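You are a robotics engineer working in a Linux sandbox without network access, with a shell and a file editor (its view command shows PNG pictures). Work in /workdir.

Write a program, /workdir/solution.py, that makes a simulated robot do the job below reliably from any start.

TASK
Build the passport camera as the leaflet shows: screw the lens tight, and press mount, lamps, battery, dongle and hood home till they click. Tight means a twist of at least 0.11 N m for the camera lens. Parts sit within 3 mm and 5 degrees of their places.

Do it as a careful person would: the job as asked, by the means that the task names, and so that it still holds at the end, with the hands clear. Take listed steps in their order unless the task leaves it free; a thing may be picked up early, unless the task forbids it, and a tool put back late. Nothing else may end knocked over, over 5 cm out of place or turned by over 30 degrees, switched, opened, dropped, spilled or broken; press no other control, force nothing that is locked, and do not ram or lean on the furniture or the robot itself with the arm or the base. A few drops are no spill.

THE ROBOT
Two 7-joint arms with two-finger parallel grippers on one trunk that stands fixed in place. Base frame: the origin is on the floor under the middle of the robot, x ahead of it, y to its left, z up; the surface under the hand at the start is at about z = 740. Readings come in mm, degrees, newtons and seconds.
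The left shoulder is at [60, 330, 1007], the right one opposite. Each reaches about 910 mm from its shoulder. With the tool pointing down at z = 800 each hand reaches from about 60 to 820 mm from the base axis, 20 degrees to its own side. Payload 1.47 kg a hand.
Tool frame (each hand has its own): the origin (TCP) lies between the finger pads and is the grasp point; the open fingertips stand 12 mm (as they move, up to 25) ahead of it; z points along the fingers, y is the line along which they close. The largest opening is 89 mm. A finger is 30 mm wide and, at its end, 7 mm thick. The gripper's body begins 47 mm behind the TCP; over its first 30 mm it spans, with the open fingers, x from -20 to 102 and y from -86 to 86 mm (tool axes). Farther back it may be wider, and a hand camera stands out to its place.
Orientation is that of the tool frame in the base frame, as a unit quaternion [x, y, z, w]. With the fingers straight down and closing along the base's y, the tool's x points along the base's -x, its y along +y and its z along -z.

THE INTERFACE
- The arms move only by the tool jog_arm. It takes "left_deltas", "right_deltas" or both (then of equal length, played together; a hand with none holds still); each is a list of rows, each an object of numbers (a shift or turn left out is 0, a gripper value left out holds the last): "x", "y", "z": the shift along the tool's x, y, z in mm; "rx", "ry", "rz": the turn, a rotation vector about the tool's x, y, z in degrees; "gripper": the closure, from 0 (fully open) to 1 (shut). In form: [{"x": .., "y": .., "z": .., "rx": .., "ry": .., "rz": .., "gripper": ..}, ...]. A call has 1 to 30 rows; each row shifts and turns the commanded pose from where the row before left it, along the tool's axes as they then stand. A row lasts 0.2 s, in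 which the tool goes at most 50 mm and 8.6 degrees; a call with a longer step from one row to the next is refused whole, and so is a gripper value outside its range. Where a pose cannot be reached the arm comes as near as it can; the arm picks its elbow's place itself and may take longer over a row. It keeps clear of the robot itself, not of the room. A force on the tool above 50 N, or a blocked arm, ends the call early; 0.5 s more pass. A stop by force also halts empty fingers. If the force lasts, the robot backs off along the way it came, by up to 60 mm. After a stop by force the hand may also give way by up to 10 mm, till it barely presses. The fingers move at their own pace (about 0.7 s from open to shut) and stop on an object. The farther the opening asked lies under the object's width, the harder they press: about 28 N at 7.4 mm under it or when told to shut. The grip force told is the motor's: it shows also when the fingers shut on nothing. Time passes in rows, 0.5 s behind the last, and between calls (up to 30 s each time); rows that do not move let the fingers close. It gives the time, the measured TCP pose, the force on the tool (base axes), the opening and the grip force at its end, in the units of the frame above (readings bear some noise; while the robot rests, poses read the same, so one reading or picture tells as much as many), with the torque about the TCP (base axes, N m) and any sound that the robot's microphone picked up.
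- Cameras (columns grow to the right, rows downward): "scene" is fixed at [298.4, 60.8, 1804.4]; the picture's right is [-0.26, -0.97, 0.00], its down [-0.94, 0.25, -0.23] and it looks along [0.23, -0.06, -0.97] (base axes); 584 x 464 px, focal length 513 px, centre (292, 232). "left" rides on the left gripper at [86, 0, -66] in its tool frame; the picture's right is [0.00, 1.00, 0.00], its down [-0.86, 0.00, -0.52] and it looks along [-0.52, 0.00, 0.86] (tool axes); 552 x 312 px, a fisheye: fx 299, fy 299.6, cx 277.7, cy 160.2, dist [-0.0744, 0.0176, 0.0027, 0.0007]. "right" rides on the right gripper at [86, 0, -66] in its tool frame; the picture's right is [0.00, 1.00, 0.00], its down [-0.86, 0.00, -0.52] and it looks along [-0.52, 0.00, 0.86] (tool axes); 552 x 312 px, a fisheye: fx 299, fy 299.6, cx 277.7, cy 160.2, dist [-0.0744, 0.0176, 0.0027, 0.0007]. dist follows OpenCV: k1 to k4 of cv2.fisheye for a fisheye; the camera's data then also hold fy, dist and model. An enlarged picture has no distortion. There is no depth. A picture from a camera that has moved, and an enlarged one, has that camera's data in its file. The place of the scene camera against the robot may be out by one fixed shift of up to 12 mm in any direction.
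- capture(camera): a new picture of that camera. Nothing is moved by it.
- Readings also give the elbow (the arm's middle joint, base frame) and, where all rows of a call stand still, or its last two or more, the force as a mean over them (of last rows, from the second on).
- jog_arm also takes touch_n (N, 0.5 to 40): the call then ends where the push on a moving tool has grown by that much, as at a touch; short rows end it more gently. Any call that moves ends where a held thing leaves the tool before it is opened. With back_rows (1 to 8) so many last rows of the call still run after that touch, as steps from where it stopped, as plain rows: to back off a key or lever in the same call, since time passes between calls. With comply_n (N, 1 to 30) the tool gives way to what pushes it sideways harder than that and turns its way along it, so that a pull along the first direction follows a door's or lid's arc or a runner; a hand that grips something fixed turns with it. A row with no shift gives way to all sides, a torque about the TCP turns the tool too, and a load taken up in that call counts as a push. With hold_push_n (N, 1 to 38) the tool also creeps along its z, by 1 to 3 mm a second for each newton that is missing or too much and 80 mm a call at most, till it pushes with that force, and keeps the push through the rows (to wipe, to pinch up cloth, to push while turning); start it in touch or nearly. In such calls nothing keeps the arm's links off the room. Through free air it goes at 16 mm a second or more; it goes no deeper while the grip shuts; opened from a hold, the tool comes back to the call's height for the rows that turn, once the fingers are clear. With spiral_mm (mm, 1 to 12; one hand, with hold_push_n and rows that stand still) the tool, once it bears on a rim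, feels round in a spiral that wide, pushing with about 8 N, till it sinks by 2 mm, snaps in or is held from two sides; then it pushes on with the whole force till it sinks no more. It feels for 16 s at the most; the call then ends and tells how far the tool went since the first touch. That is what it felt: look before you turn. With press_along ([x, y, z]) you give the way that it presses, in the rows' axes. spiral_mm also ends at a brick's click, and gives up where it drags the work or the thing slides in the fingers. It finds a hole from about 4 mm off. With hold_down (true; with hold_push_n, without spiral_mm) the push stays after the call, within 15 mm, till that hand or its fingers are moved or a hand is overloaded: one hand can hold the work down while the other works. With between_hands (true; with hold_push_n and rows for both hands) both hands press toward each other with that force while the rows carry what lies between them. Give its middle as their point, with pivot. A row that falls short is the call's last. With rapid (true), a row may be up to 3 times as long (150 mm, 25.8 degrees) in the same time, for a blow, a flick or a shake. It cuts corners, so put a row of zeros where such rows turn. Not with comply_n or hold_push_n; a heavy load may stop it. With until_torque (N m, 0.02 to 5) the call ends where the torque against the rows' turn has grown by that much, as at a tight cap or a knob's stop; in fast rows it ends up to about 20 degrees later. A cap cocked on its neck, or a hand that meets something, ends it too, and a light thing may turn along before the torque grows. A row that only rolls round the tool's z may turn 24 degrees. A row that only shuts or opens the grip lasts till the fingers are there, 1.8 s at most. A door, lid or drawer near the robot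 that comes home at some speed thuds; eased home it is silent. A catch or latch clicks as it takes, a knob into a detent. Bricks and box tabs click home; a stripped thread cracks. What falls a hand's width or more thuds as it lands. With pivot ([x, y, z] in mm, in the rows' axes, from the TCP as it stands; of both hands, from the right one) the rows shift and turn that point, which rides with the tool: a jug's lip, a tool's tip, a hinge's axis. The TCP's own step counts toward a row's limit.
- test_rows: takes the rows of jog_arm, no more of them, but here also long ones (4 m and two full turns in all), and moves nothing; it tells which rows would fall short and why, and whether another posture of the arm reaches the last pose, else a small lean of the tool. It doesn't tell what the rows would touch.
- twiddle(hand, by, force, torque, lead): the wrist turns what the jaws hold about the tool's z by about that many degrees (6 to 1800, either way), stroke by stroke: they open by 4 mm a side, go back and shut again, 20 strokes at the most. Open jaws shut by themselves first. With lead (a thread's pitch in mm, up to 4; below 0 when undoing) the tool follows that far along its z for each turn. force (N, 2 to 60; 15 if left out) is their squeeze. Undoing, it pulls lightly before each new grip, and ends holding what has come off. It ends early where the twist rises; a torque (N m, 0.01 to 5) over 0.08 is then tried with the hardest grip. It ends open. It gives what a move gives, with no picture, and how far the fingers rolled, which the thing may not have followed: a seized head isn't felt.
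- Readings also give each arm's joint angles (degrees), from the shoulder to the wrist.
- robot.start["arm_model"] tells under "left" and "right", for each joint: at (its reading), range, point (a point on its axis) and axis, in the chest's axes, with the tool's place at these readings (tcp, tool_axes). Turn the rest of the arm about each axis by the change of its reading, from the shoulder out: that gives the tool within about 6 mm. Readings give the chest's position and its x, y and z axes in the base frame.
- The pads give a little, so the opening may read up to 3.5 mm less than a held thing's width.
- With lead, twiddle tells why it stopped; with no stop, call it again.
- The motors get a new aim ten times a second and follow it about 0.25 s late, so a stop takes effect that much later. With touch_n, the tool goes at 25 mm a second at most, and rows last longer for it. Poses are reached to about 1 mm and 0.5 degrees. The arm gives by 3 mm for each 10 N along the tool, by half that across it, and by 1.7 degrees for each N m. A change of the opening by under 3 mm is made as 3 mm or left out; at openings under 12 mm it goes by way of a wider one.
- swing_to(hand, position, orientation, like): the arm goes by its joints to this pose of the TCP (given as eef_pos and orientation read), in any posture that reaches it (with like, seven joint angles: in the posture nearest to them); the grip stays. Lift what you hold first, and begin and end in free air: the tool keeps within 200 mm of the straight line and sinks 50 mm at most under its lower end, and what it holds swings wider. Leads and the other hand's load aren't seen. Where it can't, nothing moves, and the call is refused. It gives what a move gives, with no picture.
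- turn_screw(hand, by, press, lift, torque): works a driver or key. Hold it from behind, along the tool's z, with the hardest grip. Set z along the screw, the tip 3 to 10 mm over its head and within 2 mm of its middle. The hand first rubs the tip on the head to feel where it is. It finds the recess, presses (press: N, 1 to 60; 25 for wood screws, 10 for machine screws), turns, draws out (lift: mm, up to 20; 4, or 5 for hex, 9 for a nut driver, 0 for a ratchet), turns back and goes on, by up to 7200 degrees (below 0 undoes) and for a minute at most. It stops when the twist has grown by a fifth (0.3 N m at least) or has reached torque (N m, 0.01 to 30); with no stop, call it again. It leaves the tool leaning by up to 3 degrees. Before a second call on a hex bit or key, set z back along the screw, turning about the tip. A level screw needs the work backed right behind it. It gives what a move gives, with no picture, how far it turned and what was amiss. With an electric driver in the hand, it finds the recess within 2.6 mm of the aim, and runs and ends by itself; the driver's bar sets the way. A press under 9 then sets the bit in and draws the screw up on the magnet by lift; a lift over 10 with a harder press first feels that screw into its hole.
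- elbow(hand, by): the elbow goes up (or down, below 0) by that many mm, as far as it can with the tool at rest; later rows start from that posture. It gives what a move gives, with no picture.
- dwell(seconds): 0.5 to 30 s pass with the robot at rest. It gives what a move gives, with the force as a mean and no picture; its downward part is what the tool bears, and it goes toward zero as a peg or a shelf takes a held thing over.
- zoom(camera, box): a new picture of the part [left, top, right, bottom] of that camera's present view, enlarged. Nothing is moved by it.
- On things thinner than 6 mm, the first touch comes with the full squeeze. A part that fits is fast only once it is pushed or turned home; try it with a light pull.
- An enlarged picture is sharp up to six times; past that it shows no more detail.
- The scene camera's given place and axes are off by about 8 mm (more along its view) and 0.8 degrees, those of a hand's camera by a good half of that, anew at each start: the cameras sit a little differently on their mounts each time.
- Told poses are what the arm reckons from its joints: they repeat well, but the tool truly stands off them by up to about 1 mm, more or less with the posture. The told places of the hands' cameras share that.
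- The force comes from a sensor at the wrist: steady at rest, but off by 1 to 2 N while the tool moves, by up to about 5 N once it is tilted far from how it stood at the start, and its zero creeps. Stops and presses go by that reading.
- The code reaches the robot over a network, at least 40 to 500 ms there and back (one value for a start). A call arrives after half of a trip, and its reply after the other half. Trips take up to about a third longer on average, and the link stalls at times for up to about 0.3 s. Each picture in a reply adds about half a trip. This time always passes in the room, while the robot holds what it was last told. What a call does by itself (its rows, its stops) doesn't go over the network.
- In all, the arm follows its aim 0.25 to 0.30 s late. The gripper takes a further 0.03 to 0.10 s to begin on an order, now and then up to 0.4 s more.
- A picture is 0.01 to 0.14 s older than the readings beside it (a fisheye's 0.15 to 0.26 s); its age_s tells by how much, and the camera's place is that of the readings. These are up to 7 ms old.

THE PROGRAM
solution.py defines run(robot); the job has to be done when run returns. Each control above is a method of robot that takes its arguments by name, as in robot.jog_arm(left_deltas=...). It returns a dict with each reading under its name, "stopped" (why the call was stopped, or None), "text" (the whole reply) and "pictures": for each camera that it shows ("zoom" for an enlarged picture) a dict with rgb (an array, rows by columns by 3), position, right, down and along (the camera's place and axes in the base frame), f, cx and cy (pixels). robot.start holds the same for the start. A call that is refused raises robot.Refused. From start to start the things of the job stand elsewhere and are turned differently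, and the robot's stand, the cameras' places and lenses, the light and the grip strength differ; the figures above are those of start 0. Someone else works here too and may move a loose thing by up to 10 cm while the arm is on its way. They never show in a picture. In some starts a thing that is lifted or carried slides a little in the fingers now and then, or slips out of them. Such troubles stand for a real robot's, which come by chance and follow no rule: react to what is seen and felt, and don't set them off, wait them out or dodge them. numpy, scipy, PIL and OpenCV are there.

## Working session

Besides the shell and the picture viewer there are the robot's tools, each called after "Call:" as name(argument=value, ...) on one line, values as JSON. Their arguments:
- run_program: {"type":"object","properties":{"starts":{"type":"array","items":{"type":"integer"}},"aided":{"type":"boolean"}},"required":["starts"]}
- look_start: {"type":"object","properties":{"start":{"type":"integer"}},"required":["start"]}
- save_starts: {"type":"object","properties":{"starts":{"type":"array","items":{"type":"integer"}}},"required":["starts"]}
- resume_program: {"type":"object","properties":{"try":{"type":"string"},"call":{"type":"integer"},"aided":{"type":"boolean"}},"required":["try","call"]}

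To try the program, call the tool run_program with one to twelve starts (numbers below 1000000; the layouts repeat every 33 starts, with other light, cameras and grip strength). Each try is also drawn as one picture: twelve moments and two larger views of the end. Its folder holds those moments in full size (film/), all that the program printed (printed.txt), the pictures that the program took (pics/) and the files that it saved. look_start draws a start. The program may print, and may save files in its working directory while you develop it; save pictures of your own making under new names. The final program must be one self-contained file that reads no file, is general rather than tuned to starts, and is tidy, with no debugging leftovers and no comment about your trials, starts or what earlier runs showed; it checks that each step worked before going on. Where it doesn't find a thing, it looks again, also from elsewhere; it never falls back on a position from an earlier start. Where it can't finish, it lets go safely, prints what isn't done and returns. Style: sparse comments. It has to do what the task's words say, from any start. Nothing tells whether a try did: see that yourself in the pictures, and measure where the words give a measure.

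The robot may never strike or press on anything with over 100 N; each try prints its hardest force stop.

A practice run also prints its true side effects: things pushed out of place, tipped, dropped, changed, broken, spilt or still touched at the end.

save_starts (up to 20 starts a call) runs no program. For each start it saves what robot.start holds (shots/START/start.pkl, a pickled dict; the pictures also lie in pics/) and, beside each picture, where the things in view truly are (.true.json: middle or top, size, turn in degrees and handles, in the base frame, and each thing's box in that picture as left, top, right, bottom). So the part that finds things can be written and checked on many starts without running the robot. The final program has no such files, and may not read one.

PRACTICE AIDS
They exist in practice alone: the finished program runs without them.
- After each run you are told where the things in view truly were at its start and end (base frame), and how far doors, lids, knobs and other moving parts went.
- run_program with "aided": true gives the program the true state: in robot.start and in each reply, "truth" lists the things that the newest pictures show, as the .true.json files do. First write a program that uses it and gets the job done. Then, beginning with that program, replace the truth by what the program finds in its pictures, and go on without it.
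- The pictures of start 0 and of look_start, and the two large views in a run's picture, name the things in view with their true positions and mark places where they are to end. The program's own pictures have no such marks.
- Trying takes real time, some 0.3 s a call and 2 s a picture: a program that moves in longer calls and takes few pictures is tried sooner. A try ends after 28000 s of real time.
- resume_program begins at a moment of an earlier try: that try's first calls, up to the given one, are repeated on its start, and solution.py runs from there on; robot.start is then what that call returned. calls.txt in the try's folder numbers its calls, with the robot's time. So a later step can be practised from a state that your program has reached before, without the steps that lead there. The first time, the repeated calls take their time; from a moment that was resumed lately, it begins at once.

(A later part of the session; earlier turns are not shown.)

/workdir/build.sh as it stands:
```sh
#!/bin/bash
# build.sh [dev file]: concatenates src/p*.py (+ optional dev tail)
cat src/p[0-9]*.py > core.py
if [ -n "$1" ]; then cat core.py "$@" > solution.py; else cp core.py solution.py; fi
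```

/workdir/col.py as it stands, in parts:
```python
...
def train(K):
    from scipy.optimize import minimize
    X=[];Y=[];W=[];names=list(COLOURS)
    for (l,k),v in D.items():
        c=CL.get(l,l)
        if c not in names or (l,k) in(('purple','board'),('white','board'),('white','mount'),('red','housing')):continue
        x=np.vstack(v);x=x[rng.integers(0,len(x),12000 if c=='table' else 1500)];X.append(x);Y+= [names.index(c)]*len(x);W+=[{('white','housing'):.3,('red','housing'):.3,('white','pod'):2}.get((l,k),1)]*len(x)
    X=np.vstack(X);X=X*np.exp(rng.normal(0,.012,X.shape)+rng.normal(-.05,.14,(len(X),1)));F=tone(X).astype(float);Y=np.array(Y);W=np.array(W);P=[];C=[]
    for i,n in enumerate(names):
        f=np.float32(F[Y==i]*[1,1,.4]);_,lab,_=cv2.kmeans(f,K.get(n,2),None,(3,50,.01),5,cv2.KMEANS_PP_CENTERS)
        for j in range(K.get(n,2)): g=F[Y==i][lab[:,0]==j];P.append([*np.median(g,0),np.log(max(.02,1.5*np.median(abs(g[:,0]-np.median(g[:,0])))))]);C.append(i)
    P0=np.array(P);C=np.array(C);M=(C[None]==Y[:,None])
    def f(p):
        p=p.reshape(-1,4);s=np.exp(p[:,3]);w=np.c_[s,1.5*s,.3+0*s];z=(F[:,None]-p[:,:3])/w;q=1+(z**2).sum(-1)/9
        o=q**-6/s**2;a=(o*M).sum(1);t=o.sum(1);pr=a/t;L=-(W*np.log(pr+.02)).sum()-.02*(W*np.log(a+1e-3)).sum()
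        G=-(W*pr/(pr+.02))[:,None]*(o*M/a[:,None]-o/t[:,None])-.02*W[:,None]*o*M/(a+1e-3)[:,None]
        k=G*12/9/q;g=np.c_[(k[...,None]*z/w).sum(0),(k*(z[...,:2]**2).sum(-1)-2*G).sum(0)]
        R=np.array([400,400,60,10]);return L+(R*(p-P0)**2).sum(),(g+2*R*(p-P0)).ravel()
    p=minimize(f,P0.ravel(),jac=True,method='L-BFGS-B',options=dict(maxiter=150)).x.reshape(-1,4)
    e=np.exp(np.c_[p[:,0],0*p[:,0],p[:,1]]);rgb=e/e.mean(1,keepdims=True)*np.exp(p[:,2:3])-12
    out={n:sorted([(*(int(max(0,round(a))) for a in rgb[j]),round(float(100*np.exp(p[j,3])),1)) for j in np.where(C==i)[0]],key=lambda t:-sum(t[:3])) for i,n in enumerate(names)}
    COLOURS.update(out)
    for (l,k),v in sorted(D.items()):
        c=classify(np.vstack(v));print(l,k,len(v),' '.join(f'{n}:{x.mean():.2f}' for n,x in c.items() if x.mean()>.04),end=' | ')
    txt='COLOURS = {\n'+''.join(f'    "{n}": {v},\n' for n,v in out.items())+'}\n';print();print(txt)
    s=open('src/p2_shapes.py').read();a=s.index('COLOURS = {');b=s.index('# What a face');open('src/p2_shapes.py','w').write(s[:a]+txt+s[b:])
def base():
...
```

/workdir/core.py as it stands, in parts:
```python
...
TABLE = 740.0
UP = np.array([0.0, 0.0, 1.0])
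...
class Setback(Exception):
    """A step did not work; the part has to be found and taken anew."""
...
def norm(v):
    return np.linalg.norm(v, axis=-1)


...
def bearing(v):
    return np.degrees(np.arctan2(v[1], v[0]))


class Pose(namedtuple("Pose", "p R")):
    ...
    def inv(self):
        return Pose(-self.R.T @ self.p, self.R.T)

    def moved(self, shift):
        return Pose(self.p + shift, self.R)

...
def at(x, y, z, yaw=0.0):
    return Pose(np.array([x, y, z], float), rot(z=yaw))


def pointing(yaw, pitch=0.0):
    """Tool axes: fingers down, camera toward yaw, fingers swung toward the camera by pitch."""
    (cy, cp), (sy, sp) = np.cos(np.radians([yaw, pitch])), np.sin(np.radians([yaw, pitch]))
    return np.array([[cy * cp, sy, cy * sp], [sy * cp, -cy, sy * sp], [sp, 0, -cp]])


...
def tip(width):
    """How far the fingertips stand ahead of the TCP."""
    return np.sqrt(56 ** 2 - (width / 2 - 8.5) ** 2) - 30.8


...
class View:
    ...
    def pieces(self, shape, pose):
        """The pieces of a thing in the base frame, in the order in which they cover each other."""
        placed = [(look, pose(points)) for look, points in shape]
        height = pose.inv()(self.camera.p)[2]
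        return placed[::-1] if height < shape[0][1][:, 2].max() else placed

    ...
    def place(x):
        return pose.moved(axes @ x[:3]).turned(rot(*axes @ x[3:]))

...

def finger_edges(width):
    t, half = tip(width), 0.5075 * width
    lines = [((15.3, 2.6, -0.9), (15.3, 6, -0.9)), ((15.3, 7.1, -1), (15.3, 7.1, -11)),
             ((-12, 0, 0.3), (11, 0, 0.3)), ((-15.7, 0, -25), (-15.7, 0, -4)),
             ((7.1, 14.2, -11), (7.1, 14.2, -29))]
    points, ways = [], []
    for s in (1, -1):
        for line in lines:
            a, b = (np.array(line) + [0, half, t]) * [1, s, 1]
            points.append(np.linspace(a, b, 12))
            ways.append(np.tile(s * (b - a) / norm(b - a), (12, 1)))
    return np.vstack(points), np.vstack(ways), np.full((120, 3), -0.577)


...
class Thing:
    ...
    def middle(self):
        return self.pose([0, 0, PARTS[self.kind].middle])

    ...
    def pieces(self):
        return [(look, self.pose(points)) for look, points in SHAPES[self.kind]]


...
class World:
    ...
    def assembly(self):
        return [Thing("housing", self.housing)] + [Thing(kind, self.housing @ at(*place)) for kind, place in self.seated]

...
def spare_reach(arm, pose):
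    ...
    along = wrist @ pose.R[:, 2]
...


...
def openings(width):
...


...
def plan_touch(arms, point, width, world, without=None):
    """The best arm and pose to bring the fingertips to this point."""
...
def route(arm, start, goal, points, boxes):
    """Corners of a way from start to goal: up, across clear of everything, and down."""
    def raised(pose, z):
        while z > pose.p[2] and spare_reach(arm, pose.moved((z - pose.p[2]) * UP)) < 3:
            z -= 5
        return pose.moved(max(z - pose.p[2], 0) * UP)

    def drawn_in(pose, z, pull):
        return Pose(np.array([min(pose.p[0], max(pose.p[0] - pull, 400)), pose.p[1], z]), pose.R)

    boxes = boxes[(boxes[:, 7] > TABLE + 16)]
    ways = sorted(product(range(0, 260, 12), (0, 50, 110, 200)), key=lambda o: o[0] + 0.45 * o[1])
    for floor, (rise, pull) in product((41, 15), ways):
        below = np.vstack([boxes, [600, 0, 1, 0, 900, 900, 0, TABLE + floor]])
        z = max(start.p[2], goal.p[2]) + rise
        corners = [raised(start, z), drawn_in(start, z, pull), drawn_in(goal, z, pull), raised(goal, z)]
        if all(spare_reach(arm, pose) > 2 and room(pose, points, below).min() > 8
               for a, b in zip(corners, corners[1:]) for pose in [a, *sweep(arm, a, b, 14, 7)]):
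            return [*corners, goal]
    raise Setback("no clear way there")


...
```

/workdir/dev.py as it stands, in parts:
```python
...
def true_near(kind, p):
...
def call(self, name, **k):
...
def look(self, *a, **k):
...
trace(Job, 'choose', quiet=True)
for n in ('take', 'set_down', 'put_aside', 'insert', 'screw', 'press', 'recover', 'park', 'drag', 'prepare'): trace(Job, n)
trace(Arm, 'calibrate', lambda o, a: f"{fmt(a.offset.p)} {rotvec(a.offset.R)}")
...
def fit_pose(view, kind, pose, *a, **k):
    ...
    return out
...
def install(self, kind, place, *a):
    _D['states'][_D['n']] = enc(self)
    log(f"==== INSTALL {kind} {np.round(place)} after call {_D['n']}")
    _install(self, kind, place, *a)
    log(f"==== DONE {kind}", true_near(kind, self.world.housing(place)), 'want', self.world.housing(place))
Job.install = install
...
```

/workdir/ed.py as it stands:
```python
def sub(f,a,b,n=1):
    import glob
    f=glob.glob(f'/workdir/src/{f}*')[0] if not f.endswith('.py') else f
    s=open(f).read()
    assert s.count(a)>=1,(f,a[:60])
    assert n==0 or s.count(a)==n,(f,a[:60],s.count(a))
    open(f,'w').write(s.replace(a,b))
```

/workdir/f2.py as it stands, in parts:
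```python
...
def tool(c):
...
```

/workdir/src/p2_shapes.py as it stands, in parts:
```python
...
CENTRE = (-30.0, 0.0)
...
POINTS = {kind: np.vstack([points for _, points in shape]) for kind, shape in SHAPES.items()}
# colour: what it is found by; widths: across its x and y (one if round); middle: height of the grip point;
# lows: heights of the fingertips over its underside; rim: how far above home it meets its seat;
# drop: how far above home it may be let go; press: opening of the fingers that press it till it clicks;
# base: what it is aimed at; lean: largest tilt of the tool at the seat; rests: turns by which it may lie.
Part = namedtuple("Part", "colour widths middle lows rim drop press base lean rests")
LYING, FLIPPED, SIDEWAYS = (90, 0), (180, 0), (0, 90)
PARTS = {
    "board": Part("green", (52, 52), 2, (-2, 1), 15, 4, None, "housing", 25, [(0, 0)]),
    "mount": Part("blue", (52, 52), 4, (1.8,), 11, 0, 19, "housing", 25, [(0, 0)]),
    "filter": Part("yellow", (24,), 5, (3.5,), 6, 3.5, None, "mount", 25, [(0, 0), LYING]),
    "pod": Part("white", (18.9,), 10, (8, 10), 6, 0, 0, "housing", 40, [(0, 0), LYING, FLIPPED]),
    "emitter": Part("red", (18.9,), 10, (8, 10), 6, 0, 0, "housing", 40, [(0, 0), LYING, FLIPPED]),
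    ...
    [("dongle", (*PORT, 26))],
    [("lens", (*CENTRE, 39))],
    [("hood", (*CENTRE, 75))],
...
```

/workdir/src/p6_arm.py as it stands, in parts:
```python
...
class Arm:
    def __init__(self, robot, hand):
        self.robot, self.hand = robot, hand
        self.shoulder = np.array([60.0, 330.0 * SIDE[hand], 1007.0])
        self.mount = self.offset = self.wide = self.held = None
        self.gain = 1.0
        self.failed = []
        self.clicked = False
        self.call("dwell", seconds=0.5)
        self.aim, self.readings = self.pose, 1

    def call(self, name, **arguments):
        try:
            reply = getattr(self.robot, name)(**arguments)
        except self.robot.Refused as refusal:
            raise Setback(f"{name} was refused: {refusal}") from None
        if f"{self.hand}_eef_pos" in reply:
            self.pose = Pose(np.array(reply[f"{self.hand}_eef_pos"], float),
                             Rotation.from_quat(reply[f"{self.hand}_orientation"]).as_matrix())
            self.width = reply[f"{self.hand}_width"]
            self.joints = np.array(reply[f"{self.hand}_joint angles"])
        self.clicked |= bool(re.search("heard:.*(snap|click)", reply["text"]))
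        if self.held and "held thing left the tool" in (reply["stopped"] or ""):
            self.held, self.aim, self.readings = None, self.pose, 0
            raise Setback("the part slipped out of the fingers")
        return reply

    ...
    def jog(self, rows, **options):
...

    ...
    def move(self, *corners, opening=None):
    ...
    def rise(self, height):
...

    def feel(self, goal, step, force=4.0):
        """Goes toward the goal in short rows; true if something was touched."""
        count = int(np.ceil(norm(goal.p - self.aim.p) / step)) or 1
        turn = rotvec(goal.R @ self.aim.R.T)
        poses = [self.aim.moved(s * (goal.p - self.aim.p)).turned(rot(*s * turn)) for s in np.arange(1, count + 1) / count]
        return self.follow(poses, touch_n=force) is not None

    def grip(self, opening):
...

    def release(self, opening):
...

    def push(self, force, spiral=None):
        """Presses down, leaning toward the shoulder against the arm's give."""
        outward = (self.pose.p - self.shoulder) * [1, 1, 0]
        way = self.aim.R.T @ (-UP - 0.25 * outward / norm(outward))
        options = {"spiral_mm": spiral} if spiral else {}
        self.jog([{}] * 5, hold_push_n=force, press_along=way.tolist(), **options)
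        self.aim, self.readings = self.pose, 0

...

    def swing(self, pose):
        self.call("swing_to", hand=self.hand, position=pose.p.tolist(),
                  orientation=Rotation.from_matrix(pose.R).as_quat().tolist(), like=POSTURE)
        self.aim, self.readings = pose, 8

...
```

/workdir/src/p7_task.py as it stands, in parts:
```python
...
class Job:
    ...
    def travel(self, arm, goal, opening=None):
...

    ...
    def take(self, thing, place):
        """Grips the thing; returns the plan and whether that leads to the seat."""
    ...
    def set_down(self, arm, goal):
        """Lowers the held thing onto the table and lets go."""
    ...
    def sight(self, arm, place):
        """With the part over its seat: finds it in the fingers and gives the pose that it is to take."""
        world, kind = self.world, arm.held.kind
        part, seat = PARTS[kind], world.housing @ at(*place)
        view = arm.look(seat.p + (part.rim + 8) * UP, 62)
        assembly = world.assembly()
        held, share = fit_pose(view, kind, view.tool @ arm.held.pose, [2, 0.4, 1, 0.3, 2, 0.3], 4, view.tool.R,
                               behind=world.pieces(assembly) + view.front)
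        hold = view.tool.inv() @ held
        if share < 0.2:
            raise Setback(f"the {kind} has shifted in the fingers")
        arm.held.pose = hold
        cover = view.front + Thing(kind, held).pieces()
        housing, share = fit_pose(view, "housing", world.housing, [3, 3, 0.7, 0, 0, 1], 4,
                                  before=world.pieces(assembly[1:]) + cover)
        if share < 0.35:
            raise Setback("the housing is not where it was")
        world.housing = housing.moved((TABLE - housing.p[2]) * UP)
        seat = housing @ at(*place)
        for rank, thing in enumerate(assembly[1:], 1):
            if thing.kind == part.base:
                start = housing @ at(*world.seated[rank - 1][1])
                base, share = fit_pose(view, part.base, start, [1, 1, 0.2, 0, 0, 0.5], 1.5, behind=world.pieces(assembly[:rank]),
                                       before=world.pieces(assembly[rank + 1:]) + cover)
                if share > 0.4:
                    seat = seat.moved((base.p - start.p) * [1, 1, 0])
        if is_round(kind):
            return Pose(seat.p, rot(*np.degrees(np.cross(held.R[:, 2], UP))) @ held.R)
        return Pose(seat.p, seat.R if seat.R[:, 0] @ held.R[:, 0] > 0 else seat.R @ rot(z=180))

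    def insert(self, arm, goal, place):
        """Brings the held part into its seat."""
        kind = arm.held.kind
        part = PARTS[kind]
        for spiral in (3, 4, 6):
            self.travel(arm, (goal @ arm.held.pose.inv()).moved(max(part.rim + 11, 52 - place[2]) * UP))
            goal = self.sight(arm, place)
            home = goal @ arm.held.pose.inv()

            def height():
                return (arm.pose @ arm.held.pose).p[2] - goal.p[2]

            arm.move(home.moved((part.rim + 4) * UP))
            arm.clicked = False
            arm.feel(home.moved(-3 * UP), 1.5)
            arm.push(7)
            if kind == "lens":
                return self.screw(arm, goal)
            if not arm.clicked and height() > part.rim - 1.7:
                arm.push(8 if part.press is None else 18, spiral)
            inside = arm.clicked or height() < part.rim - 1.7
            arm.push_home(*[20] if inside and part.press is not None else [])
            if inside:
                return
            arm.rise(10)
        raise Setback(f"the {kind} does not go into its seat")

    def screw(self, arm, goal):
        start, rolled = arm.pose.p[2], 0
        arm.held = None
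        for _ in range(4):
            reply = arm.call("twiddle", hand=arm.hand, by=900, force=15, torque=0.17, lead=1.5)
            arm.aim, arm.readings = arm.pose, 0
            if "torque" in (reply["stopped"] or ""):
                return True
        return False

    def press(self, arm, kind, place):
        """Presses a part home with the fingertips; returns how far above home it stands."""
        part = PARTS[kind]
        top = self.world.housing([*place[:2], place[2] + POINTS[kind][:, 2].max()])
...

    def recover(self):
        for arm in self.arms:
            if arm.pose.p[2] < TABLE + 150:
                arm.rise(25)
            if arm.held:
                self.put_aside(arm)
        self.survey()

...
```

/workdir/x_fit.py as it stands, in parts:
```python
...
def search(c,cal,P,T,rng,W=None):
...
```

```bash
cd /workdir && python - <<'EOF'
from ed import sub
import re
s=open('src/p6_arm.py').read()
a=s.index('    def push(self');b=s.index('    def swing(self')
s=s[:a]+'''    def push(self, force, shifts=np.zeros((5, 3))):
        """Presses down through these shifts, leaning toward the shoulder against the arm's give."""
        R, outward = self.pose.R, (self.pose.p - self.shoulder) * FLAT
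        way = R.T @ (-UP - 0.28 * R[2, 2] ** 2 * outward / norm(outward))
        rows = [dict(zip("xyz", map(float, shift))) for shift in shifts @ R]
        self.jog(rows, hold_push_n=force, press_along=way.tolist())
        self.aim, self.readings = self.pose, 0

    def push_straight(self, force, anchor=None):
        """Presses down and gives way to what bore sideways, but comes back from a drift off the anchor."""
        shifts = np.zeros((5, 3))
        shifts[0] = np.clip((self.force - self.zero) / 4 + (0 if anchor is None else anchor - self.pose.p), -2.5, 2.5) * FLAT
        self.push(force, shifts)

    def push_home(self, *forces):
        """Presses ever harder till something clicks, then eases off."""
        anchor = self.pose.p
        for force in forces:
            if not self.clicked:
                self.push_straight(force, anchor)
        self.push(2)

    def rub(self, radius):
        """Circles out and back under a light push, so that the held part finds its hole."""
        turn = np.arange(28) * np.pi / 4
        reach = radius * np.interp(turn, [0, 5 * np.pi, 6 * np.pi, turn[-1]], [0.3, 1, 1, 0])
        path = reach[:, None] * np.c_[np.cos(turn), np.sin(turn), 0 * turn]
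        self.push(4, np.diff(path, axis=0, prepend=0, append=np.zeros((2, 3))))

'''+s[b:]
open('src/p6_arm.py','w').write(s)
sub('p1','HANDS =','FLAT = 1 - UP\nHANDS =')
sub('p6','''        self.clicked |= bool(re.search("heard:.*(snap|click)", reply["text"]))
''','''            self.force = np.array(reply[f"{self.hand}_ft_force"])
        for sound in re.findall("snap|click|pop", "".join(re.findall("heard:.*", reply["text"]))):
            self.clicked, self.popped = sound != "pop" and (self.clicked or not self.popped), sound == "pop"
''')
sub('p6','self.clicked = False','self.clicked = self.popped = False')
sub('p6','''        count = int(np.ceil(norm(goal.p''','''        self.zero = self.force
        count = int(np.ceil(norm(goal.p''')

s=open('src/p7_task.py').read()
a=s.index('    def insert(self');b=s.index('    def recover(self')
s=s[:a]+'''    def insert(self, arm, goal, place):
        """Brings the held part into its seat."""
        kind = arm.held.kind
        part = PARTS[kind]

        def depth():
            return np.inf if arm.clicked else goal.p[2] + part.rim - (arm.pose @ arm.held.pose).p[2]

        for radius in (2, 2.5, 3.5, 4):
            self.travel(arm, (goal @ arm.held.pose.inv()).moved(max(part.rim + 11, 52 - place[2]) * UP))
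            goal = self.sight(arm, place)
            home = goal @ arm.held.pose.inv()
            arm.move(home.moved((part.rim + 4) * UP))
            arm.clicked = arm.popped = False
            arm.feel(home.moved(-3 * UP), 1.5)
            arm.push(5)
            if depth() < part.rim - part.catch - 1.2:
                arm.push_straight(4)
                arm.rub(radius)
            arm.push_straight(8)
            inside = depth() > (part.rim - part.catch) / 2
            arm.push_home(*(14, 20) if inside and part.press is not None else ())
            if inside:
                return
            arm.rise(10)
        raise Setback(f"the {kind} does not go into its seat")

    def draw_near(self, arm):
        """With the board on its pins: draws the housing closer if no hand could stand upright over the lens."""
        lens = Pose(self.world.housing([*CENTRE, 90]), pointing(0))
        best = max(self.arms, key=lambda arm: spare_reach(arm, lens))
        lack, way = 18 - spare_reach(best, lens), (best.shoulder - lens.p) * FLAT
        if lack > 0:
            shift = min(lack + 8, 40) * way / norm(way)
            start = arm.pose.p
            arm.feel(arm.aim.moved(shift), 2, 25)
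            self.world.housing = self.world.housing.moved((arm.pose.p - start) * FLAT)
            arm.push_straight(2)

    def screw(self, arm, centre):
        """Screws the lens tight with a light, well centred grip, which does not pry the mount loose."""
        centre = np.append(centre[:2], TABLE + 70)
        outward = bearing(centre - arm.shoulder)
        for turn in (-45, 45):
            arm.move(Pose(centre, pointing(outward + turn)), opening=54)
            arm.grip(0)
            across_pads = arm.pose.R[:, 1] * FLAT
            centre = centre + across_pads * (across_pads @ (arm.pose.p - centre))
            arm.grip(54)
        stops = 0
        for _ in range(8):
            arm.move(Pose(centre, pointing(outward + 45)), opening=54)
            reply = arm.call("twiddle", hand=arm.hand, by=600, force=3, torque=0.18, lead=1.0)
            arm.aim, arm.readings = arm.pose, 0
            arm.grip(60)
            rolled = float(re.search(r"rolled: (\\S+)", reply["text"])[1])
            stops = stops * (rolled < 15) + ("torque" in (reply["stopped"] or ""))
            if stops == 2:
                return True
        return False

    def press(self, arm, kind, seat):
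        """Presses a part home with the fingertips; returns how far above home it then stands."""
        part = PARTS[kind]
        width = part.press or 0
        plan = plan_touch([arm], seat + POINTS[kind][:, 2].max() * UP, width, self.world)
        if plan is None:
            raise Setback(f"no way to press the {kind}")
        self.travel(arm, plan.grip.moved((part.rim + 12) * UP), width)
        arm.feel(plan.grip.moved(-3 * UP), 1.5)
        arm.push_home(*(8,) if part.press is None else (10, 18, 24, 28, 32, 35, 38, 38))
        height = arm.pose.p[2] - plan.grip.p[2]
        arm.rise(25)
        return height

    def check(self, arm, kind, place):
        """Whether the part shows in its seat."""
        world = self.world
        view = arm.look(world.housing(place) + 15 * UP, 62)
        others = [thing for thing in world.assembly() if norm(thing.pose.p - world.housing(place)) > 0.1]
        cover = world.pieces(world.assembly()[1:]) + view.front
        housing, share = fit_pose(view, "housing", world.housing, [3, 3, 0.7, 0, 0, 1], 5, before=cover)
        seat = housing @ at(*place)
        pose, share = fit_pose(view, kind, seat, [2, 2, 0.3, 0, 0, 0], 3, behind=world.pieces(others), before=view.front)

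    def install(self, kind, place):
        world, part = self.world, PARTS[kind]
        for _ in range(4):
            things = [t for t in world.loose if t.kind == kind]
            if not things:
                raise Setback(f"no {kind} is in sight")
            thing = max(things, key=lambda t: t.middle[0] + 1000 * min(t.score, 0.3))
            plan, seats = self.take(thing, place)
            if seats:
                break
            self.set_down(plan.arm, plan.goal)
        else:
            raise Setback(f"the {kind} cannot be brought to its seat")
        arm = plan.arm
        self.insert(arm, plan.goal, place)
        if kind == "board":
            self.draw_near(arm)
        seat = world.housing(place)
        seat[:2] = (arm.pose @ arm.held.pose).p[:2]
        arm.release(max(openings(plan.width)[kind != "lens"], arm.width))
        world.seated.append((kind, place))
        if kind == "lens":
            arm.clicked = self.screw(arm, seat)
        arm.rise(seat[2] + POINTS[kind][:, 2].max() + 16 - (arm.pose.p[2] - tip(arm.width)))
        if not arm.clicked and kind != "board":
            height = self.press(arm, kind, seat)
            if not arm.clicked and height > 1.5:
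                world.seated.remove((kind, place))
                raise Setback(f"the {kind} does not go home")
        self.check(arm, kind, place)

'''+s[b:]
open('src/p7_task.py','w').write(s)
sub('p7','''        housing, share = fit_pose(view, "housing", world.housing, [3, 3, 0.7, 0, 0, 1], 4,
                                  before=world.pieces(assembly[1:]) + cover)
''','''        housing, share = refit(view, "housing", world.housing, [3, 3, 0.7, 0, 0, 1], before=world.pieces(assembly[1:]) + cover)
''')
sub('p7','''fit_pose(view, kind, view.tool @ arm.held.pose, [2, 0.4, 1, 0.3, 2, 0.3], 4, view.tool.R,
                               behind''','''refit(view, kind, view.tool @ arm.held.pose, [2, 0.4, 1, 0.3, 2, 0.3], axes=view.tool.R,
                            behind''')
sub('p7','''fit_pose(view, "housing", world.housing, [3, 3, 0.7, 0, 0, 1], 5, before''','''refit(view, "housing", world.housing, [3, 3, 0.7, 0, 0, 1], before''')
sub('p3','''def finger_edges(width):''','''def refit(view, kind, pose, spread, **scene):
    """Fits a thing that should lie at this pose, searching wider if it doesn't show there."""
    best = fit_pose(view, kind, pose, spread, 4, **scene)
    for reach in (8, 13):
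        if best[1] < 0.7:
            wider = fit_pose(view, kind, pose, np.multiply(spread, reach / 4), reach, **scene)
            best = wider if wider[1] > best[1] + 0.1 else best
    return best


def finger_edges(width):''')
sub('p2','''rim: how far above home it meets its seat;
# drop''','''rim: how far above home it meets its seat;
# catch: how far above home it sinks freely; drop''')
sub('p2','lows rim drop','lows rim catch drop')
for k,c in dict(board='15, 4,',mount='11, 0,',filter='6, 3.5,',battery='7, 0,',dongle='9, 0,',lens='5, 0,',hood='8, 0,',pod='6, 0,',emitter='6, 0,').items():
    s=open('src/p2_shapes.py').read()
    i=s.index(f'"{k}": Part(');j=s.index('), '+c,i)+3
    new=dict(board='15, 2, 4,',mount='11, 2, 0,',filter='6, 2.5, 3.5,',battery='7, 4.2, 0,',dongle='9, 4.5, 0,',lens='5.5, 2.3, 0,',hood='8, 2, 0,',pod='6, 2, 0,',emitter='6, 2, 0,')[k]
    open('src/p2_shapes.py','w').write(s[:j]+new+s[j+len(c):])
sub('p2','(*CENTRE, 39)','(*CENTRE, 38.6)')
sub('p5','''        if all(spare_reach(arm, pose) > 2 and''','''        if all(spare_reach(arm, pose) > least and''')
sub('p5','''    ways = sorted(''','''    least = min(2, spare_reach(arm, start) - 1.5)
    ways = sorted(''')
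sub('dev.py',"for n in ('take',","for n in ('draw_near', 'take',")
sub('dev.py',"""'want', self.world.housing(place))""","""'want', self.world.housing(place), true_near('housing', 0))""")
EOF
grep -n "Part(" src/p2*; ./build.sh dev.py && python -c "import solution" && rm -f log.txt
```

```text
124:    "board": Part("green", (52, 52), 2, (-2, 1), 15, 2, 4, None, "housing", 25, [(0, 0)]),
125:    "mount": Part("blue", (52, 52), 4, (1.8,), 11, 2, 0, 19, "housing", 25, [(0, 0)]),
126:    "filter": Part("yellow", (24,), 5, (3.5,), 6, 2.5, 3.5, None, "mount", 25, [(0, 0), LYING]),
127:    "pod": Part("white", (18.9,), 10, (8, 10), 6, 2, 0, 0, "housing", 40, [(0, 0), LYING, FLIPPED]),
128:    "emitter": Part("red", (18.9,), 10, (8, 10), 6, 2, 0, 0, "housing", 40, [(0, 0), LYING, FLIPPED]),
129:    "battery": Part("black", (34, 52), 11, (9.5,), 7, 4.2, 0, 0, "housing", 32, [(0, 0), LYING, SIDEWAYS, FLIPPED]),
130:    "dongle": Part("purple", (18.6, 12), 32, (25,), 9, 4.5, 0, 0, "housing", 58, [LYING, SIDEWAYS]),
131:    "lens": Part("black", (42,), 22, (16,), 5.5, 2.3, 0, None, "mount", 0, [(0, 0), LYING, FLIPPED]),
132:    "hood": Part("orange", (51.6,), 18, (10,), 8, 2, 0, 40, "lens", 25, [(0, 0), FLIPPED, LYING]),
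```

Call:
run_program(starts=[4,5,6,7,8,9,10,11], aided=true)

```text
start 4: the program ran to its end; ended at 232 s after 119 calls; force stops 1, the hardest at 50 N; side effects: none; picture: runs/018_start4/film.png
truly, at the start (base frame, mm): camera housing middle [473.0, 134.0, 760.0], turned -163.0 degrees; sensor board middle [666.0, 307.0, 756.0], turned -106.0 degrees; lens filter middle [646.0, 191.0, 745.0], turned 96.0 degrees; lens mount middle [532.0, 428.0, 747.0], turned 92.0 degrees; camera lens middle [484.0, 299.0, 762.0], turned -154.0 degrees; lens hood middle [883.0, 397.0, 752.0], turned 170.0 degrees; iris emitter middle [535.0, -79.0, 750.0], turned -134.0 degrees; flash pod middle [545.0, -26.0, 750.0], turned 126.0 degrees; flash pod middle [436.0, -179.0, 750.0], turned -123.0 degrees; flash pod middle [637.0, -192.0, 750.0], turned 81.0 degrees; iris emitter middle [628.0, -94.0, 750.0], turned -42.0 degrees; flash pod middle [746.0, -90.0, 750.0], turned 28.0 degrees; flash pod middle [476.0, -30.0, 750.0], turned 26.0 degrees; flash pod middle [693.0, -7.0, 750.0], turned -96.0 degrees; camera battery middle [667.0, 112.0, 751.0], turned -64.0 degrees; signing dongle middle [593.0, -343.0, 746.0], turned 144.0 degrees
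truly, at the end (base frame, mm): camera housing middle [473.0, 134.0, 760.0], turned -163.0 degrees; sensor board middle [501.0, 142.0, 772.0], turned -163.0 degrees; lens filter middle [627.0, 136.0, 745.0], turned 66.0 degrees; lens mount middle [502.0, 142.0, 777.0], turned 17.0 degrees; camera lens middle [484.0, 299.0, 762.0], turned -154.0 degrees; lens hood middle [883.0, 397.0, 752.0], turned 170.0 degrees; iris emitter middle [535.0, -79.0, 750.0], turned -134.0 degrees; flash pod middle [545.0, -26.0, 750.0], turned 126.0 degrees; flash pod middle [436.0, -179.0, 750.0], turned -123.0 degrees; flash pod middle [637.0, -192.0, 750.0], turned 81.0 degrees; iris emitter middle [628.0, -94.0, 750.0], turned -42.0 degrees; flash pod middle [746.0, -90.0, 750.0], turned 28.0 degrees; flash pod middle [476.0, -30.0, 750.0], turned 26.0 degrees; flash pod middle [693.0, -7.0, 750.0], turned -96.0 degrees; camera battery middle [667.0, 112.0, 751.0], turned -64.0 degrees; signing dongle middle [593.0, -343.0, 746.0], turned 144.0 degrees
[81] filter: the fingers missed the filter
[103] filter: the fingers missed the filter
[117] filter: the housing is not in sight
calls 119 time 232.3

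start 5: the program ran to its end; ended at 931 s after 427 calls; force stops 0; side effects: none; picture: runs/018_start5/film.png
truly, at the start (base frame, mm): camera housing middle [530.0, 20.0, 760.0], turned 173.0 degrees; sensor board middle [757.0, 196.0, 756.0], turned -88.0 degrees; lens filter middle [719.0, -176.0, 745.0], turned -110.0 degrees; lens mount middle [677.0, 211.0, 747.0], turned 124.0 degrees; camera lens middle [603.0, 379.0, 762.0], turned -113.0 degrees; lens hood middle [875.0, 248.0, 752.0], turned 51.0 degrees; iris emitter middle [764.0, -53.0, 750.0], turned 177.0 degrees; flash pod middle [769.0, -449.0, 750.0], turned -143.0 degrees; flash pod middle [698.0, -490.0, 750.0], turned 71.0 degrees; flash pod middle [737.0, -390.0, 750.0], turned 166.0 degrees; iris emitter middle [669.0, -394.0, 750.0], turned 128.0 degrees; flash pod middle [508.0, -330.0, 750.0], turned 40.0 degrees; flash pod middle [473.0, -246.0, 750.0], turned -10.0 degrees; flash pod middle [592.0, -412.0, 750.0], turned 81.0 degrees; camera battery middle [906.0, -301.0, 751.0], turned -151.0 degrees; signing dongle middle [553.0, -144.0, 746.0], turned -110.0 degrees
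truly, at the end (base frame, mm): camera housing middle [530.0, 20.0, 760.0], turned 173.0 degrees; sensor board middle [560.0, 17.0, 772.0], turned 173.0 degrees; lens filter middle [559.0, 17.0, 783.0], turned -95.0 degrees; lens mount middle [560.0, 17.0, 777.0], turned 173.0 degrees; camera lens middle [560.0, 17.0, 800.0], turned -139.0 degrees; lens hood middle [560.0, 17.0, 827.0], turned 21.0 degrees; iris emitter middle [620.0, 9.0, 777.0], turned -168.0 degrees; flash pod middle [608.0, 53.0, 777.0], turned -97.0 degrees; flash pod middle [568.0, 76.0, 777.0], turned 130.0 degrees; flash pod middle [597.0, -31.0, 777.0], turned -164.0 degrees; iris emitter middle [501.0, 24.0, 777.0], turned 174.0 degrees; flash pod middle [523.0, 64.0, 777.0], turned 69.0 degrees; flash pod middle [513.0, -21.0, 777.0], turned 6.0 degrees; flash pod middle [553.0, -43.0, 777.0], turned 126.0 degrees; camera battery middle [439.0, 1.0, 777.0], turned 173.0 degrees; signing dongle middle [449.0, 76.0, 788.0], turned 173.0 degrees
calls 427 time 930.8

start 6: the program ran to its end; ended at 999 s after 553 calls; force stops 1, the hardest at 50 N; side effects: pc dongle is still touched; picture: runs/018_start6/film.png
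truly, at the start (base frame, mm): camera housing middle [684.0, -40.0, 760.0], turned -90.0 degrees; sensor board middle [626.0, 175.0, 756.0], turned -77.0 degrees; lens filter middle [424.0, 161.0, 745.0], turned 13.0 degrees; lens mount middle [725.0, 289.0, 747.0], turned -70.0 degrees; camera lens middle [538.0, 70.0, 762.0], turned 44.0 degrees; lens hood middle [833.0, 272.0, 752.0], turned -152.0 degrees; iris emitter middle [789.0, -99.0, 750.0], turned -22.0 degrees; flash pod middle [535.0, -149.0, 750.0], turned -25.0 degrees; flash pod middle [665.0, -236.0, 750.0], turned -12.0 degrees; flash pod middle [593.0, -405.0, 750.0], turned 87.0 degrees; iris emitter middle [742.0, -248.0, 750.0], turned 12.0 degrees; flash pod middle [782.0, -203.0, 750.0], turned 177.0 degrees; flash pod middle [661.0, -395.0, 750.0], turned -94.0 degrees; flash pod middle [762.0, -444.0, 750.0], turned -41.0 degrees; camera battery middle [546.0, -31.0, 751.0], turned -19.0 degrees; signing dongle middle [556.0, -321.0, 746.0], turned -37.0 degrees
truly, at the end (base frame, mm): camera housing middle [684.0, -40.0, 760.0], turned -90.0 degrees; sensor board middle [684.0, -10.0, 772.0], turned -90.0 degrees; lens filter middle [684.0, -10.0, 783.0], turned -1.0 degrees; lens mount middle [684.0, -10.0, 777.0], turned -91.0 degrees; camera lens middle [538.0, 70.0, 762.0], turned 44.0 degrees; lens hood middle [833.0, 272.0, 752.0], turned -152.0 degrees; iris emitter middle [684.0, 50.0, 777.0], turned -7.0 degrees; flash pod middle [641.0, -53.0, 777.0], turned -25.0 degrees; flash pod middle [726.0, -53.0, 777.0], turned 2.0 degrees; flash pod middle [624.0, -10.0, 777.0], turned 116.0 degrees; iris emitter middle [684.0, -70.0, 777.0], turned 27.0 degrees; flash pod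 middle [744.0, -10.0, 777.0], turned -168.0 degrees; flash pod middle [641.0, 32.0, 777.0], turned -94.0 degrees; flash pod middle [726.0, 32.0, 777.0], turned 4.0 degrees; camera battery middle [713.0, -128.0, 777.0], turned -90.0 degrees; signing dongle middle [331.0, -531.0, 930.0], turned 60.0 degrees
[204] pod: the pod is not where it was
[318] battery: the battery does not go into its seat
[422] dongle: the dongle does not go into its seat
[487] dongle: the dongle does not go into its seat
[552] dongle: the dongle does not go into its seat
calls 553 time 999.2

start 7: the program ran to its end; ended at 982 s after 457 calls; force stops 0; side effects: pc battery is still touched; picture: runs/018_start7/film.png
truly, at the start (base frame, mm): camera housing middle [699.0, -17.0, 760.0], turned -92.0 degrees; sensor board middle [651.0, 186.0, 756.0], turned -87.0 degrees; lens filter middle [474.0, -14.0, 745.0], turned -143.0 degrees; lens mount middle [752.0, 328.0, 747.0], turned 38.0 degrees; camera lens middle [762.0, 237.0, 762.0], turned 40.0 degrees; lens hood middle [545.0, 130.0, 752.0], turned -83.0 degrees; iris emitter middle [664.0, -364.0, 750.0], turned 131.0 degrees; flash pod middle [623.0, -320.0, 750.0], turned -90.0 degrees; flash pod middle [565.0, -149.0, 750.0], turned -120.0 degrees; flash pod middle [636.0, -421.0, 750.0], turned -40.0 degrees; iris emitter middle [720.0, -511.0, 750.0], turned 39.0 degrees; flash pod middle [511.0, -113.0, 750.0], turned -135.0 degrees; flash pod middle [528.0, -427.0, 750.0], turned -179.0 degrees; flash pod middle [646.0, -166.0, 750.0], turned -97.0 degrees; camera battery middle [741.0, -239.0, 751.0], turned -153.0 degrees; signing dongle middle [617.0, -239.0, 746.0], turned -2.0 degrees
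truly, at the end (base frame, mm): camera housing middle [684.0, -11.0, 760.0], turned -93.0 degrees; sensor board middle [685.0, 19.0, 772.0], turned -93.0 degrees; lens filter middle [686.0, 19.0, 783.0], turned -131.0 degrees; lens mount middle [685.0, 19.0, 777.0], turned 87.0 degrees; camera lens middle [762.0, 237.0, 762.0], turned 40.0 degrees; lens hood middle [545.0, 130.0, 752.0], turned -83.0 degrees; iris emitter middle [683.0, -41.0, 777.0], turned 159.0 degrees; flash pod middle [726.0, -26.0, 777.0], turned -60.0 degrees; flash pod middle [645.0, 63.0, 777.0], turned -106.0 degrees; flash pod middle [730.0, 59.0, 777.0], turned -11.0 degrees; iris emitter middle [688.0, 78.0, 777.0], turned 82.0 degrees; flash pod middle [626.0, 21.0, 777.0], turned -137.0 degrees; flash pod middle [641.0, -22.0, 777.0], turned -136.0 degrees; flash pod middle [745.0, 16.0, 777.0], turned -84.0 degrees; camera battery middle [329.0, -529.0, 936.0], turned -120.0 degrees; signing dongle middle [617.0, -239.0, 746.0], turned -2.0 degrees
[326] battery: the battery does not go into its seat
[391] battery: the battery does not go into its seat
[455] battery: the battery does not go into its seat
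calls 457 time 982.0

start 8: the program ran to its end; ended at 747 s after 399 calls; force stops 0; side effects: none; picture: runs/018_start8/film.png
truly, at the start (base frame, mm): camera housing middle [433.0, 25.0, 760.0], turned 174.0 degrees; sensor board middle [612.0, 234.0, 756.0], turned -102.0 degrees; lens filter middle [633.0, -136.0, 745.0], turned -33.0 degrees; lens mount middle [612.0, 401.0, 747.0], turned 144.0 degrees; camera lens middle [516.0, 343.0, 762.0], turned 54.0 degrees; lens hood middle [656.0, 148.0, 752.0], turned 5.0 degrees; iris emitter middle [611.0, -255.0, 750.0], turned 102.0 degrees; flash pod middle [430.0, -375.0, 750.0], turned -20.0 degrees; flash pod middle [649.0, -343.0, 750.0], turned -108.0 degrees; flash pod middle [523.0, -336.0, 750.0], turned -11.0 degrees; iris emitter middle [434.0, -160.0, 750.0], turned -107.0 degrees; flash pod middle [657.0, -25.0, 750.0], turned 174.0 degrees; flash pod middle [610.0, -376.0, 750.0], turned 177.0 degrees; flash pod middle [574.0, -122.0, 750.0], turned 14.0 degrees; camera battery middle [708.0, 60.0, 751.0], turned -172.0 degrees; signing dongle middle [816.0, -296.0, 746.0], turned -76.0 degrees
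truly, at the end (base frame, mm): camera housing middle [433.0, 25.0, 760.0], turned 174.0 degrees; sensor board middle [462.0, 21.0, 772.0], turned -6.0 degrees; lens filter middle [462.0, 22.0, 783.0], turned -17.0 degrees; lens mount middle [463.0, 21.0, 777.0], turned 174.0 degrees; camera lens middle [463.0, 21.0, 802.0], turned 125.0 degrees; lens hood middle [656.0, 148.0, 752.0], turned 5.0 degrees; iris emitter middle [522.0, 15.0, 777.0], turned 132.0 degrees; flash pod middle [416.0, -16.0, 777.0], turned 25.0 degrees; flash pod middle [500.0, -25.0, 777.0], turned -78.0 degrees; flash pod middle [425.0, 68.0, 777.0], turned 34.0 degrees; iris emitter middle [403.0, 28.0, 777.0], turned -92.0 degrees; flash pod middle [509.0, 59.0, 777.0], turned -170.0 degrees; flash pod middle [469.0, 81.0, 777.0], turned -124.0 degrees; flash pod middle [456.0, -38.0, 777.0], turned 29.0 degrees; camera battery middle [342.0, 5.0, 777.0], turned 173.0 degrees; signing dongle middle [350.0, 79.0, 788.0], turned -7.0 degrees
[294] battery: the battery does not go into its seat
[394] lens: the left hand did not get there
[397] lens: the left hand did not get there
[398] lens: the left hand did not get there
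 1132, in cross
    arm.move(*corners, opening=opening)
    ~~~~~~~~^^^^^^^^^^^^^^^^^^^^^^^^^^^
  File "solution.py", line 1021, in move
    raise Setback(f"the {self.hand} hand did not get there")
<run_path>.Setback: the left hand did not get there

calls 399 time 747.2

start 9: the program ran to its end; ended at 799 s after 436 calls; force stops 0; side effects: pc battery is still touched; picture: runs/018_start9/film.png
truly, at the start (base frame, mm): camera housing middle [660.0, -23.0, 760.0], turned -102.0 degrees; sensor board middle [629.0, 222.0, 756.0], turned -76.0 degrees; lens filter middle [352.0, 139.0, 745.0], turned -63.0 degrees; lens mount middle [446.0, 4.0, 747.0], turned -89.0 degrees; camera lens middle [830.0, 361.0, 762.0], turned -70.0 degrees; lens hood middle [462.0, 342.0, 752.0], turned 73.0 degrees; iris emitter middle [609.0, -369.0, 750.0], turned -128.0 degrees; flash pod middle [482.0, 78.0, 750.0], turned 17.0 degrees; flash pod middle [516.0, -54.0, 750.0], turned -166.0 degrees; flash pod middle [444.0, -228.0, 750.0], turned -37.0 degrees; iris emitter middle [484.0, -106.0, 750.0], turned -167.0 degrees; flash pod middle [557.0, -299.0, 750.0], turned 27.0 degrees; flash pod middle [423.0, -189.0, 750.0], turned 93.0 degrees; flash pod middle [518.0, -182.0, 750.0], turned -167.0 degrees; camera battery middle [599.0, -209.0, 751.0], turned -171.0 degrees; signing dongle middle [813.0, -250.0, 746.0], turned 123.0 degrees
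truly, at the end (base frame, mm): camera housing middle [660.0, -24.0, 760.0], turned -103.0 degrees; sensor board middle [666.0, 6.0, 772.0], turned -102.0 degrees; lens filter middle [666.0, 5.0, 783.0], turned -61.0 degrees; lens mount middle [666.0, 6.0, 777.0], turned -103.0 degrees; camera lens middle [830.0, 361.0, 762.0], turned -70.0 degrees; lens hood middle [462.0, 342.0, 752.0], turned 73.0 degrees; iris emitter middle [679.0, 64.0, 777.0], turned -84.0 degrees; flash pod middle [634.0, 56.0, 777.0], turned 2.0 degrees; flash pod middle [699.0, -45.0, 777.0], turned -165.0 degrees; flash pod middle [616.0, -27.0, 777.0], turned -22.0 degrees; iris emitter middle [653.0, -53.0, 777.0], turned -167.0 degrees; flash pod middle [725.0, -7.0, 777.0], turned 42.0 degrees; flash pod middle [608.0, 19.0, 777.0], turned 108.0 degrees; flash pod middle [717.0, 38.0, 777.0], turned -152.0 degrees; camera battery middle [331.0, -531.0, 939.0], turned -120.0 degrees; signing dongle middle [813.0, -250.0, 746.0], turned 123.0 degrees
[305] battery: the battery does not go into its seat
[370] battery: the battery does not go into its seat
[434] battery: the battery does not go into its seat
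calls 436 time 799.1

start 10: the program ran to its end; ended at 814 s after 439 calls; force stops 0; side effects: none; picture: runs/018_start10/film.png
truly, at the start (base frame, mm): camera housing middle [474.0, 62.0, 760.0], turned -160.0 degrees; sensor board middle [559.0, 300.0, 756.0], turned -126.0 degrees; lens filter middle [658.0, -40.0, 745.0], turned 109.0 degrees; lens mount middle [681.0, 474.0, 747.0], turned 39.0 degrees; camera lens middle [670.0, 110.0, 762.0], turned -84.0 degrees; lens hood middle [693.0, 373.0, 752.0], turned -166.0 degrees; iris emitter middle [503.0, -153.0, 750.0], turned 81.0 degrees; flash pod middle [753.0, 155.0, 750.0], turned 7.0 degrees; flash pod middle [661.0, -86.0, 750.0], turned -134.0 degrees; flash pod middle [743.0, -141.0, 750.0], turned 76.0 degrees; iris emitter middle [641.0, -265.0, 750.0], turned -24.0 degrees; flash pod middle [521.0, -290.0, 750.0], turned 3.0 degrees; flash pod middle [701.0, -280.0, 750.0], turned -112.0 degrees; flash pod middle [551.0, -180.0, 750.0], turned -143.0 degrees; camera battery middle [809.0, -260.0, 751.0], turned -159.0 degrees; signing dongle middle [646.0, -171.0, 746.0], turned -129.0 degrees
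truly, at the end (base frame, mm): camera housing middle [474.0, 61.0, 760.0], turned -161.0 degrees; sensor board middle [501.0, 72.0, 772.0], turned -161.0 degrees; lens filter middle [501.0, 71.0, 783.0], turned 109.0 degrees; lens mount middle [502.0, 71.0, 777.0], turned 19.0 degrees; camera lens middle [670.0, 110.0, 762.0], turned -84.0 degrees; lens hood middle [693.0, 373.0, 752.0], turned -166.0 degrees; iris emitter middle [445.0, 51.0, 777.0], turned 97.0 degrees; flash pod middle [528.0, 126.0, 777.0], turned 22.0 degrees; flash pod middle [482.0, 128.0, 777.0], turned -105.0 degrees; flash pod middle [556.0, 46.0, 777.0], turned 106.0 degrees; iris emitter middle [558.0, 91.0, 777.0], turned 6.0 degrees; flash pod middle [448.0, 97.0, 777.0], turned 48.0 degrees; flash pod middle [522.0, 15.0, 777.0], turned -81.0 degrees; flash pod middle [476.0, 17.0, 777.0], turned -121.0 degrees; camera battery middle [393.0, -170.0, 751.0], turned 151.0 degrees; signing dongle middle [646.0, -171.0, 746.0], turned -129.0 degrees
[121] pod: the fingers missed the pod
[222] pod: the part slipped out of the fingers
[347] battery: the battery does not go into its seat
[412] battery: the battery does not go into its seat
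[438] battery: the part slipped out of the fingers
calls 439 time 813.8

start 11: the program ran to its end; ended at 940 s after 489 calls; force stops 0; side effects: pc battery is still touched; picture: runs/018_start11/film.png
truly, at the start (base frame, mm): camera housing middle [671.0, 94.0, 760.0], turned -85.0 degrees; sensor board middle [504.0, 276.0, 756.0], turned -60.0 degrees; lens filter middle [676.0, 365.0, 745.0], turned -51.0 degrees; lens mount middle [569.0, 432.0, 747.0], turned 65.0 degrees; camera lens middle [723.0, 492.0, 762.0], turned -39.0 degrees; lens hood middle [483.0, 179.0, 752.0], turned 71.0 degrees; iris emitter middle [555.0, 123.0, 750.0], turned -128.0 degrees; flash pod middle [779.0, -172.0, 750.0], turned -66.0 degrees; flash pod middle [507.0, 30.0, 750.0], turned -12.0 degrees; flash pod middle [736.0, -311.0, 750.0], turned 66.0 degrees; iris emitter middle [625.0, -234.0, 750.0], turned -78.0 degrees; flash pod middle [623.0, -309.0, 750.0], turned -55.0 degrees; flash pod middle [505.0, -71.0, 750.0], turned -28.0 degrees; flash pod middle [389.0, -91.0, 750.0], turned -41.0 degrees; camera battery middle [605.0, -86.0, 751.0], turned 82.0 degrees; signing dongle middle [649.0, -155.0, 746.0], turned 86.0 degrees
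truly, at the end (base frame, mm): camera housing middle [671.0, 94.0, 760.0], turned -85.0 degrees; lens filter middle [669.0, 124.0, 783.0], turned -82.0 degrees; lens mount middle [668.0, 124.0, 777.0], turned 95.0 degrees; camera lens middle [723.0, 492.0, 762.0], turned -39.0 degrees; lens hood middle [483.0, 179.0, 752.0], turned 71.0 degrees; iris emitter middle [663.0, 184.0, 777.0], turned -99.0 degrees; flash pod middle [728.0, 129.0, 777.0], turned -51.0 degrees; flash pod middle [707.0, 170.0, 777.0], turned -12.0 degrees; flash pod middle [714.0, 85.0, 777.0], turned 96.0 degrees; iris emitter middle [673.0, 64.0, 777.0], turned -63.0 degrees; flash pod middle [609.0, 119.0, 777.0], turned -12.0 degrees; flash pod middle [630.0, 78.0, 777.0], turned -28.0 degrees; flash pod middle [623.0, 163.0, 777.0], turned -26.0 degrees; camera battery middle [321.0, -525.0, 932.0], turned 60.0 degrees; signing dongle middle [649.0, -155.0, 746.0], turned 86.0 degrees; board rest middle [482.0, 313.0, 745.0], turned -60.0 degrees
[177] pod: the pod does not go into its seat
[359] battery: the battery does not go into its seat
[423] battery: the battery does not go into its seat
[488] battery: the battery does not go into its seat
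calls 489 time 940.0
```

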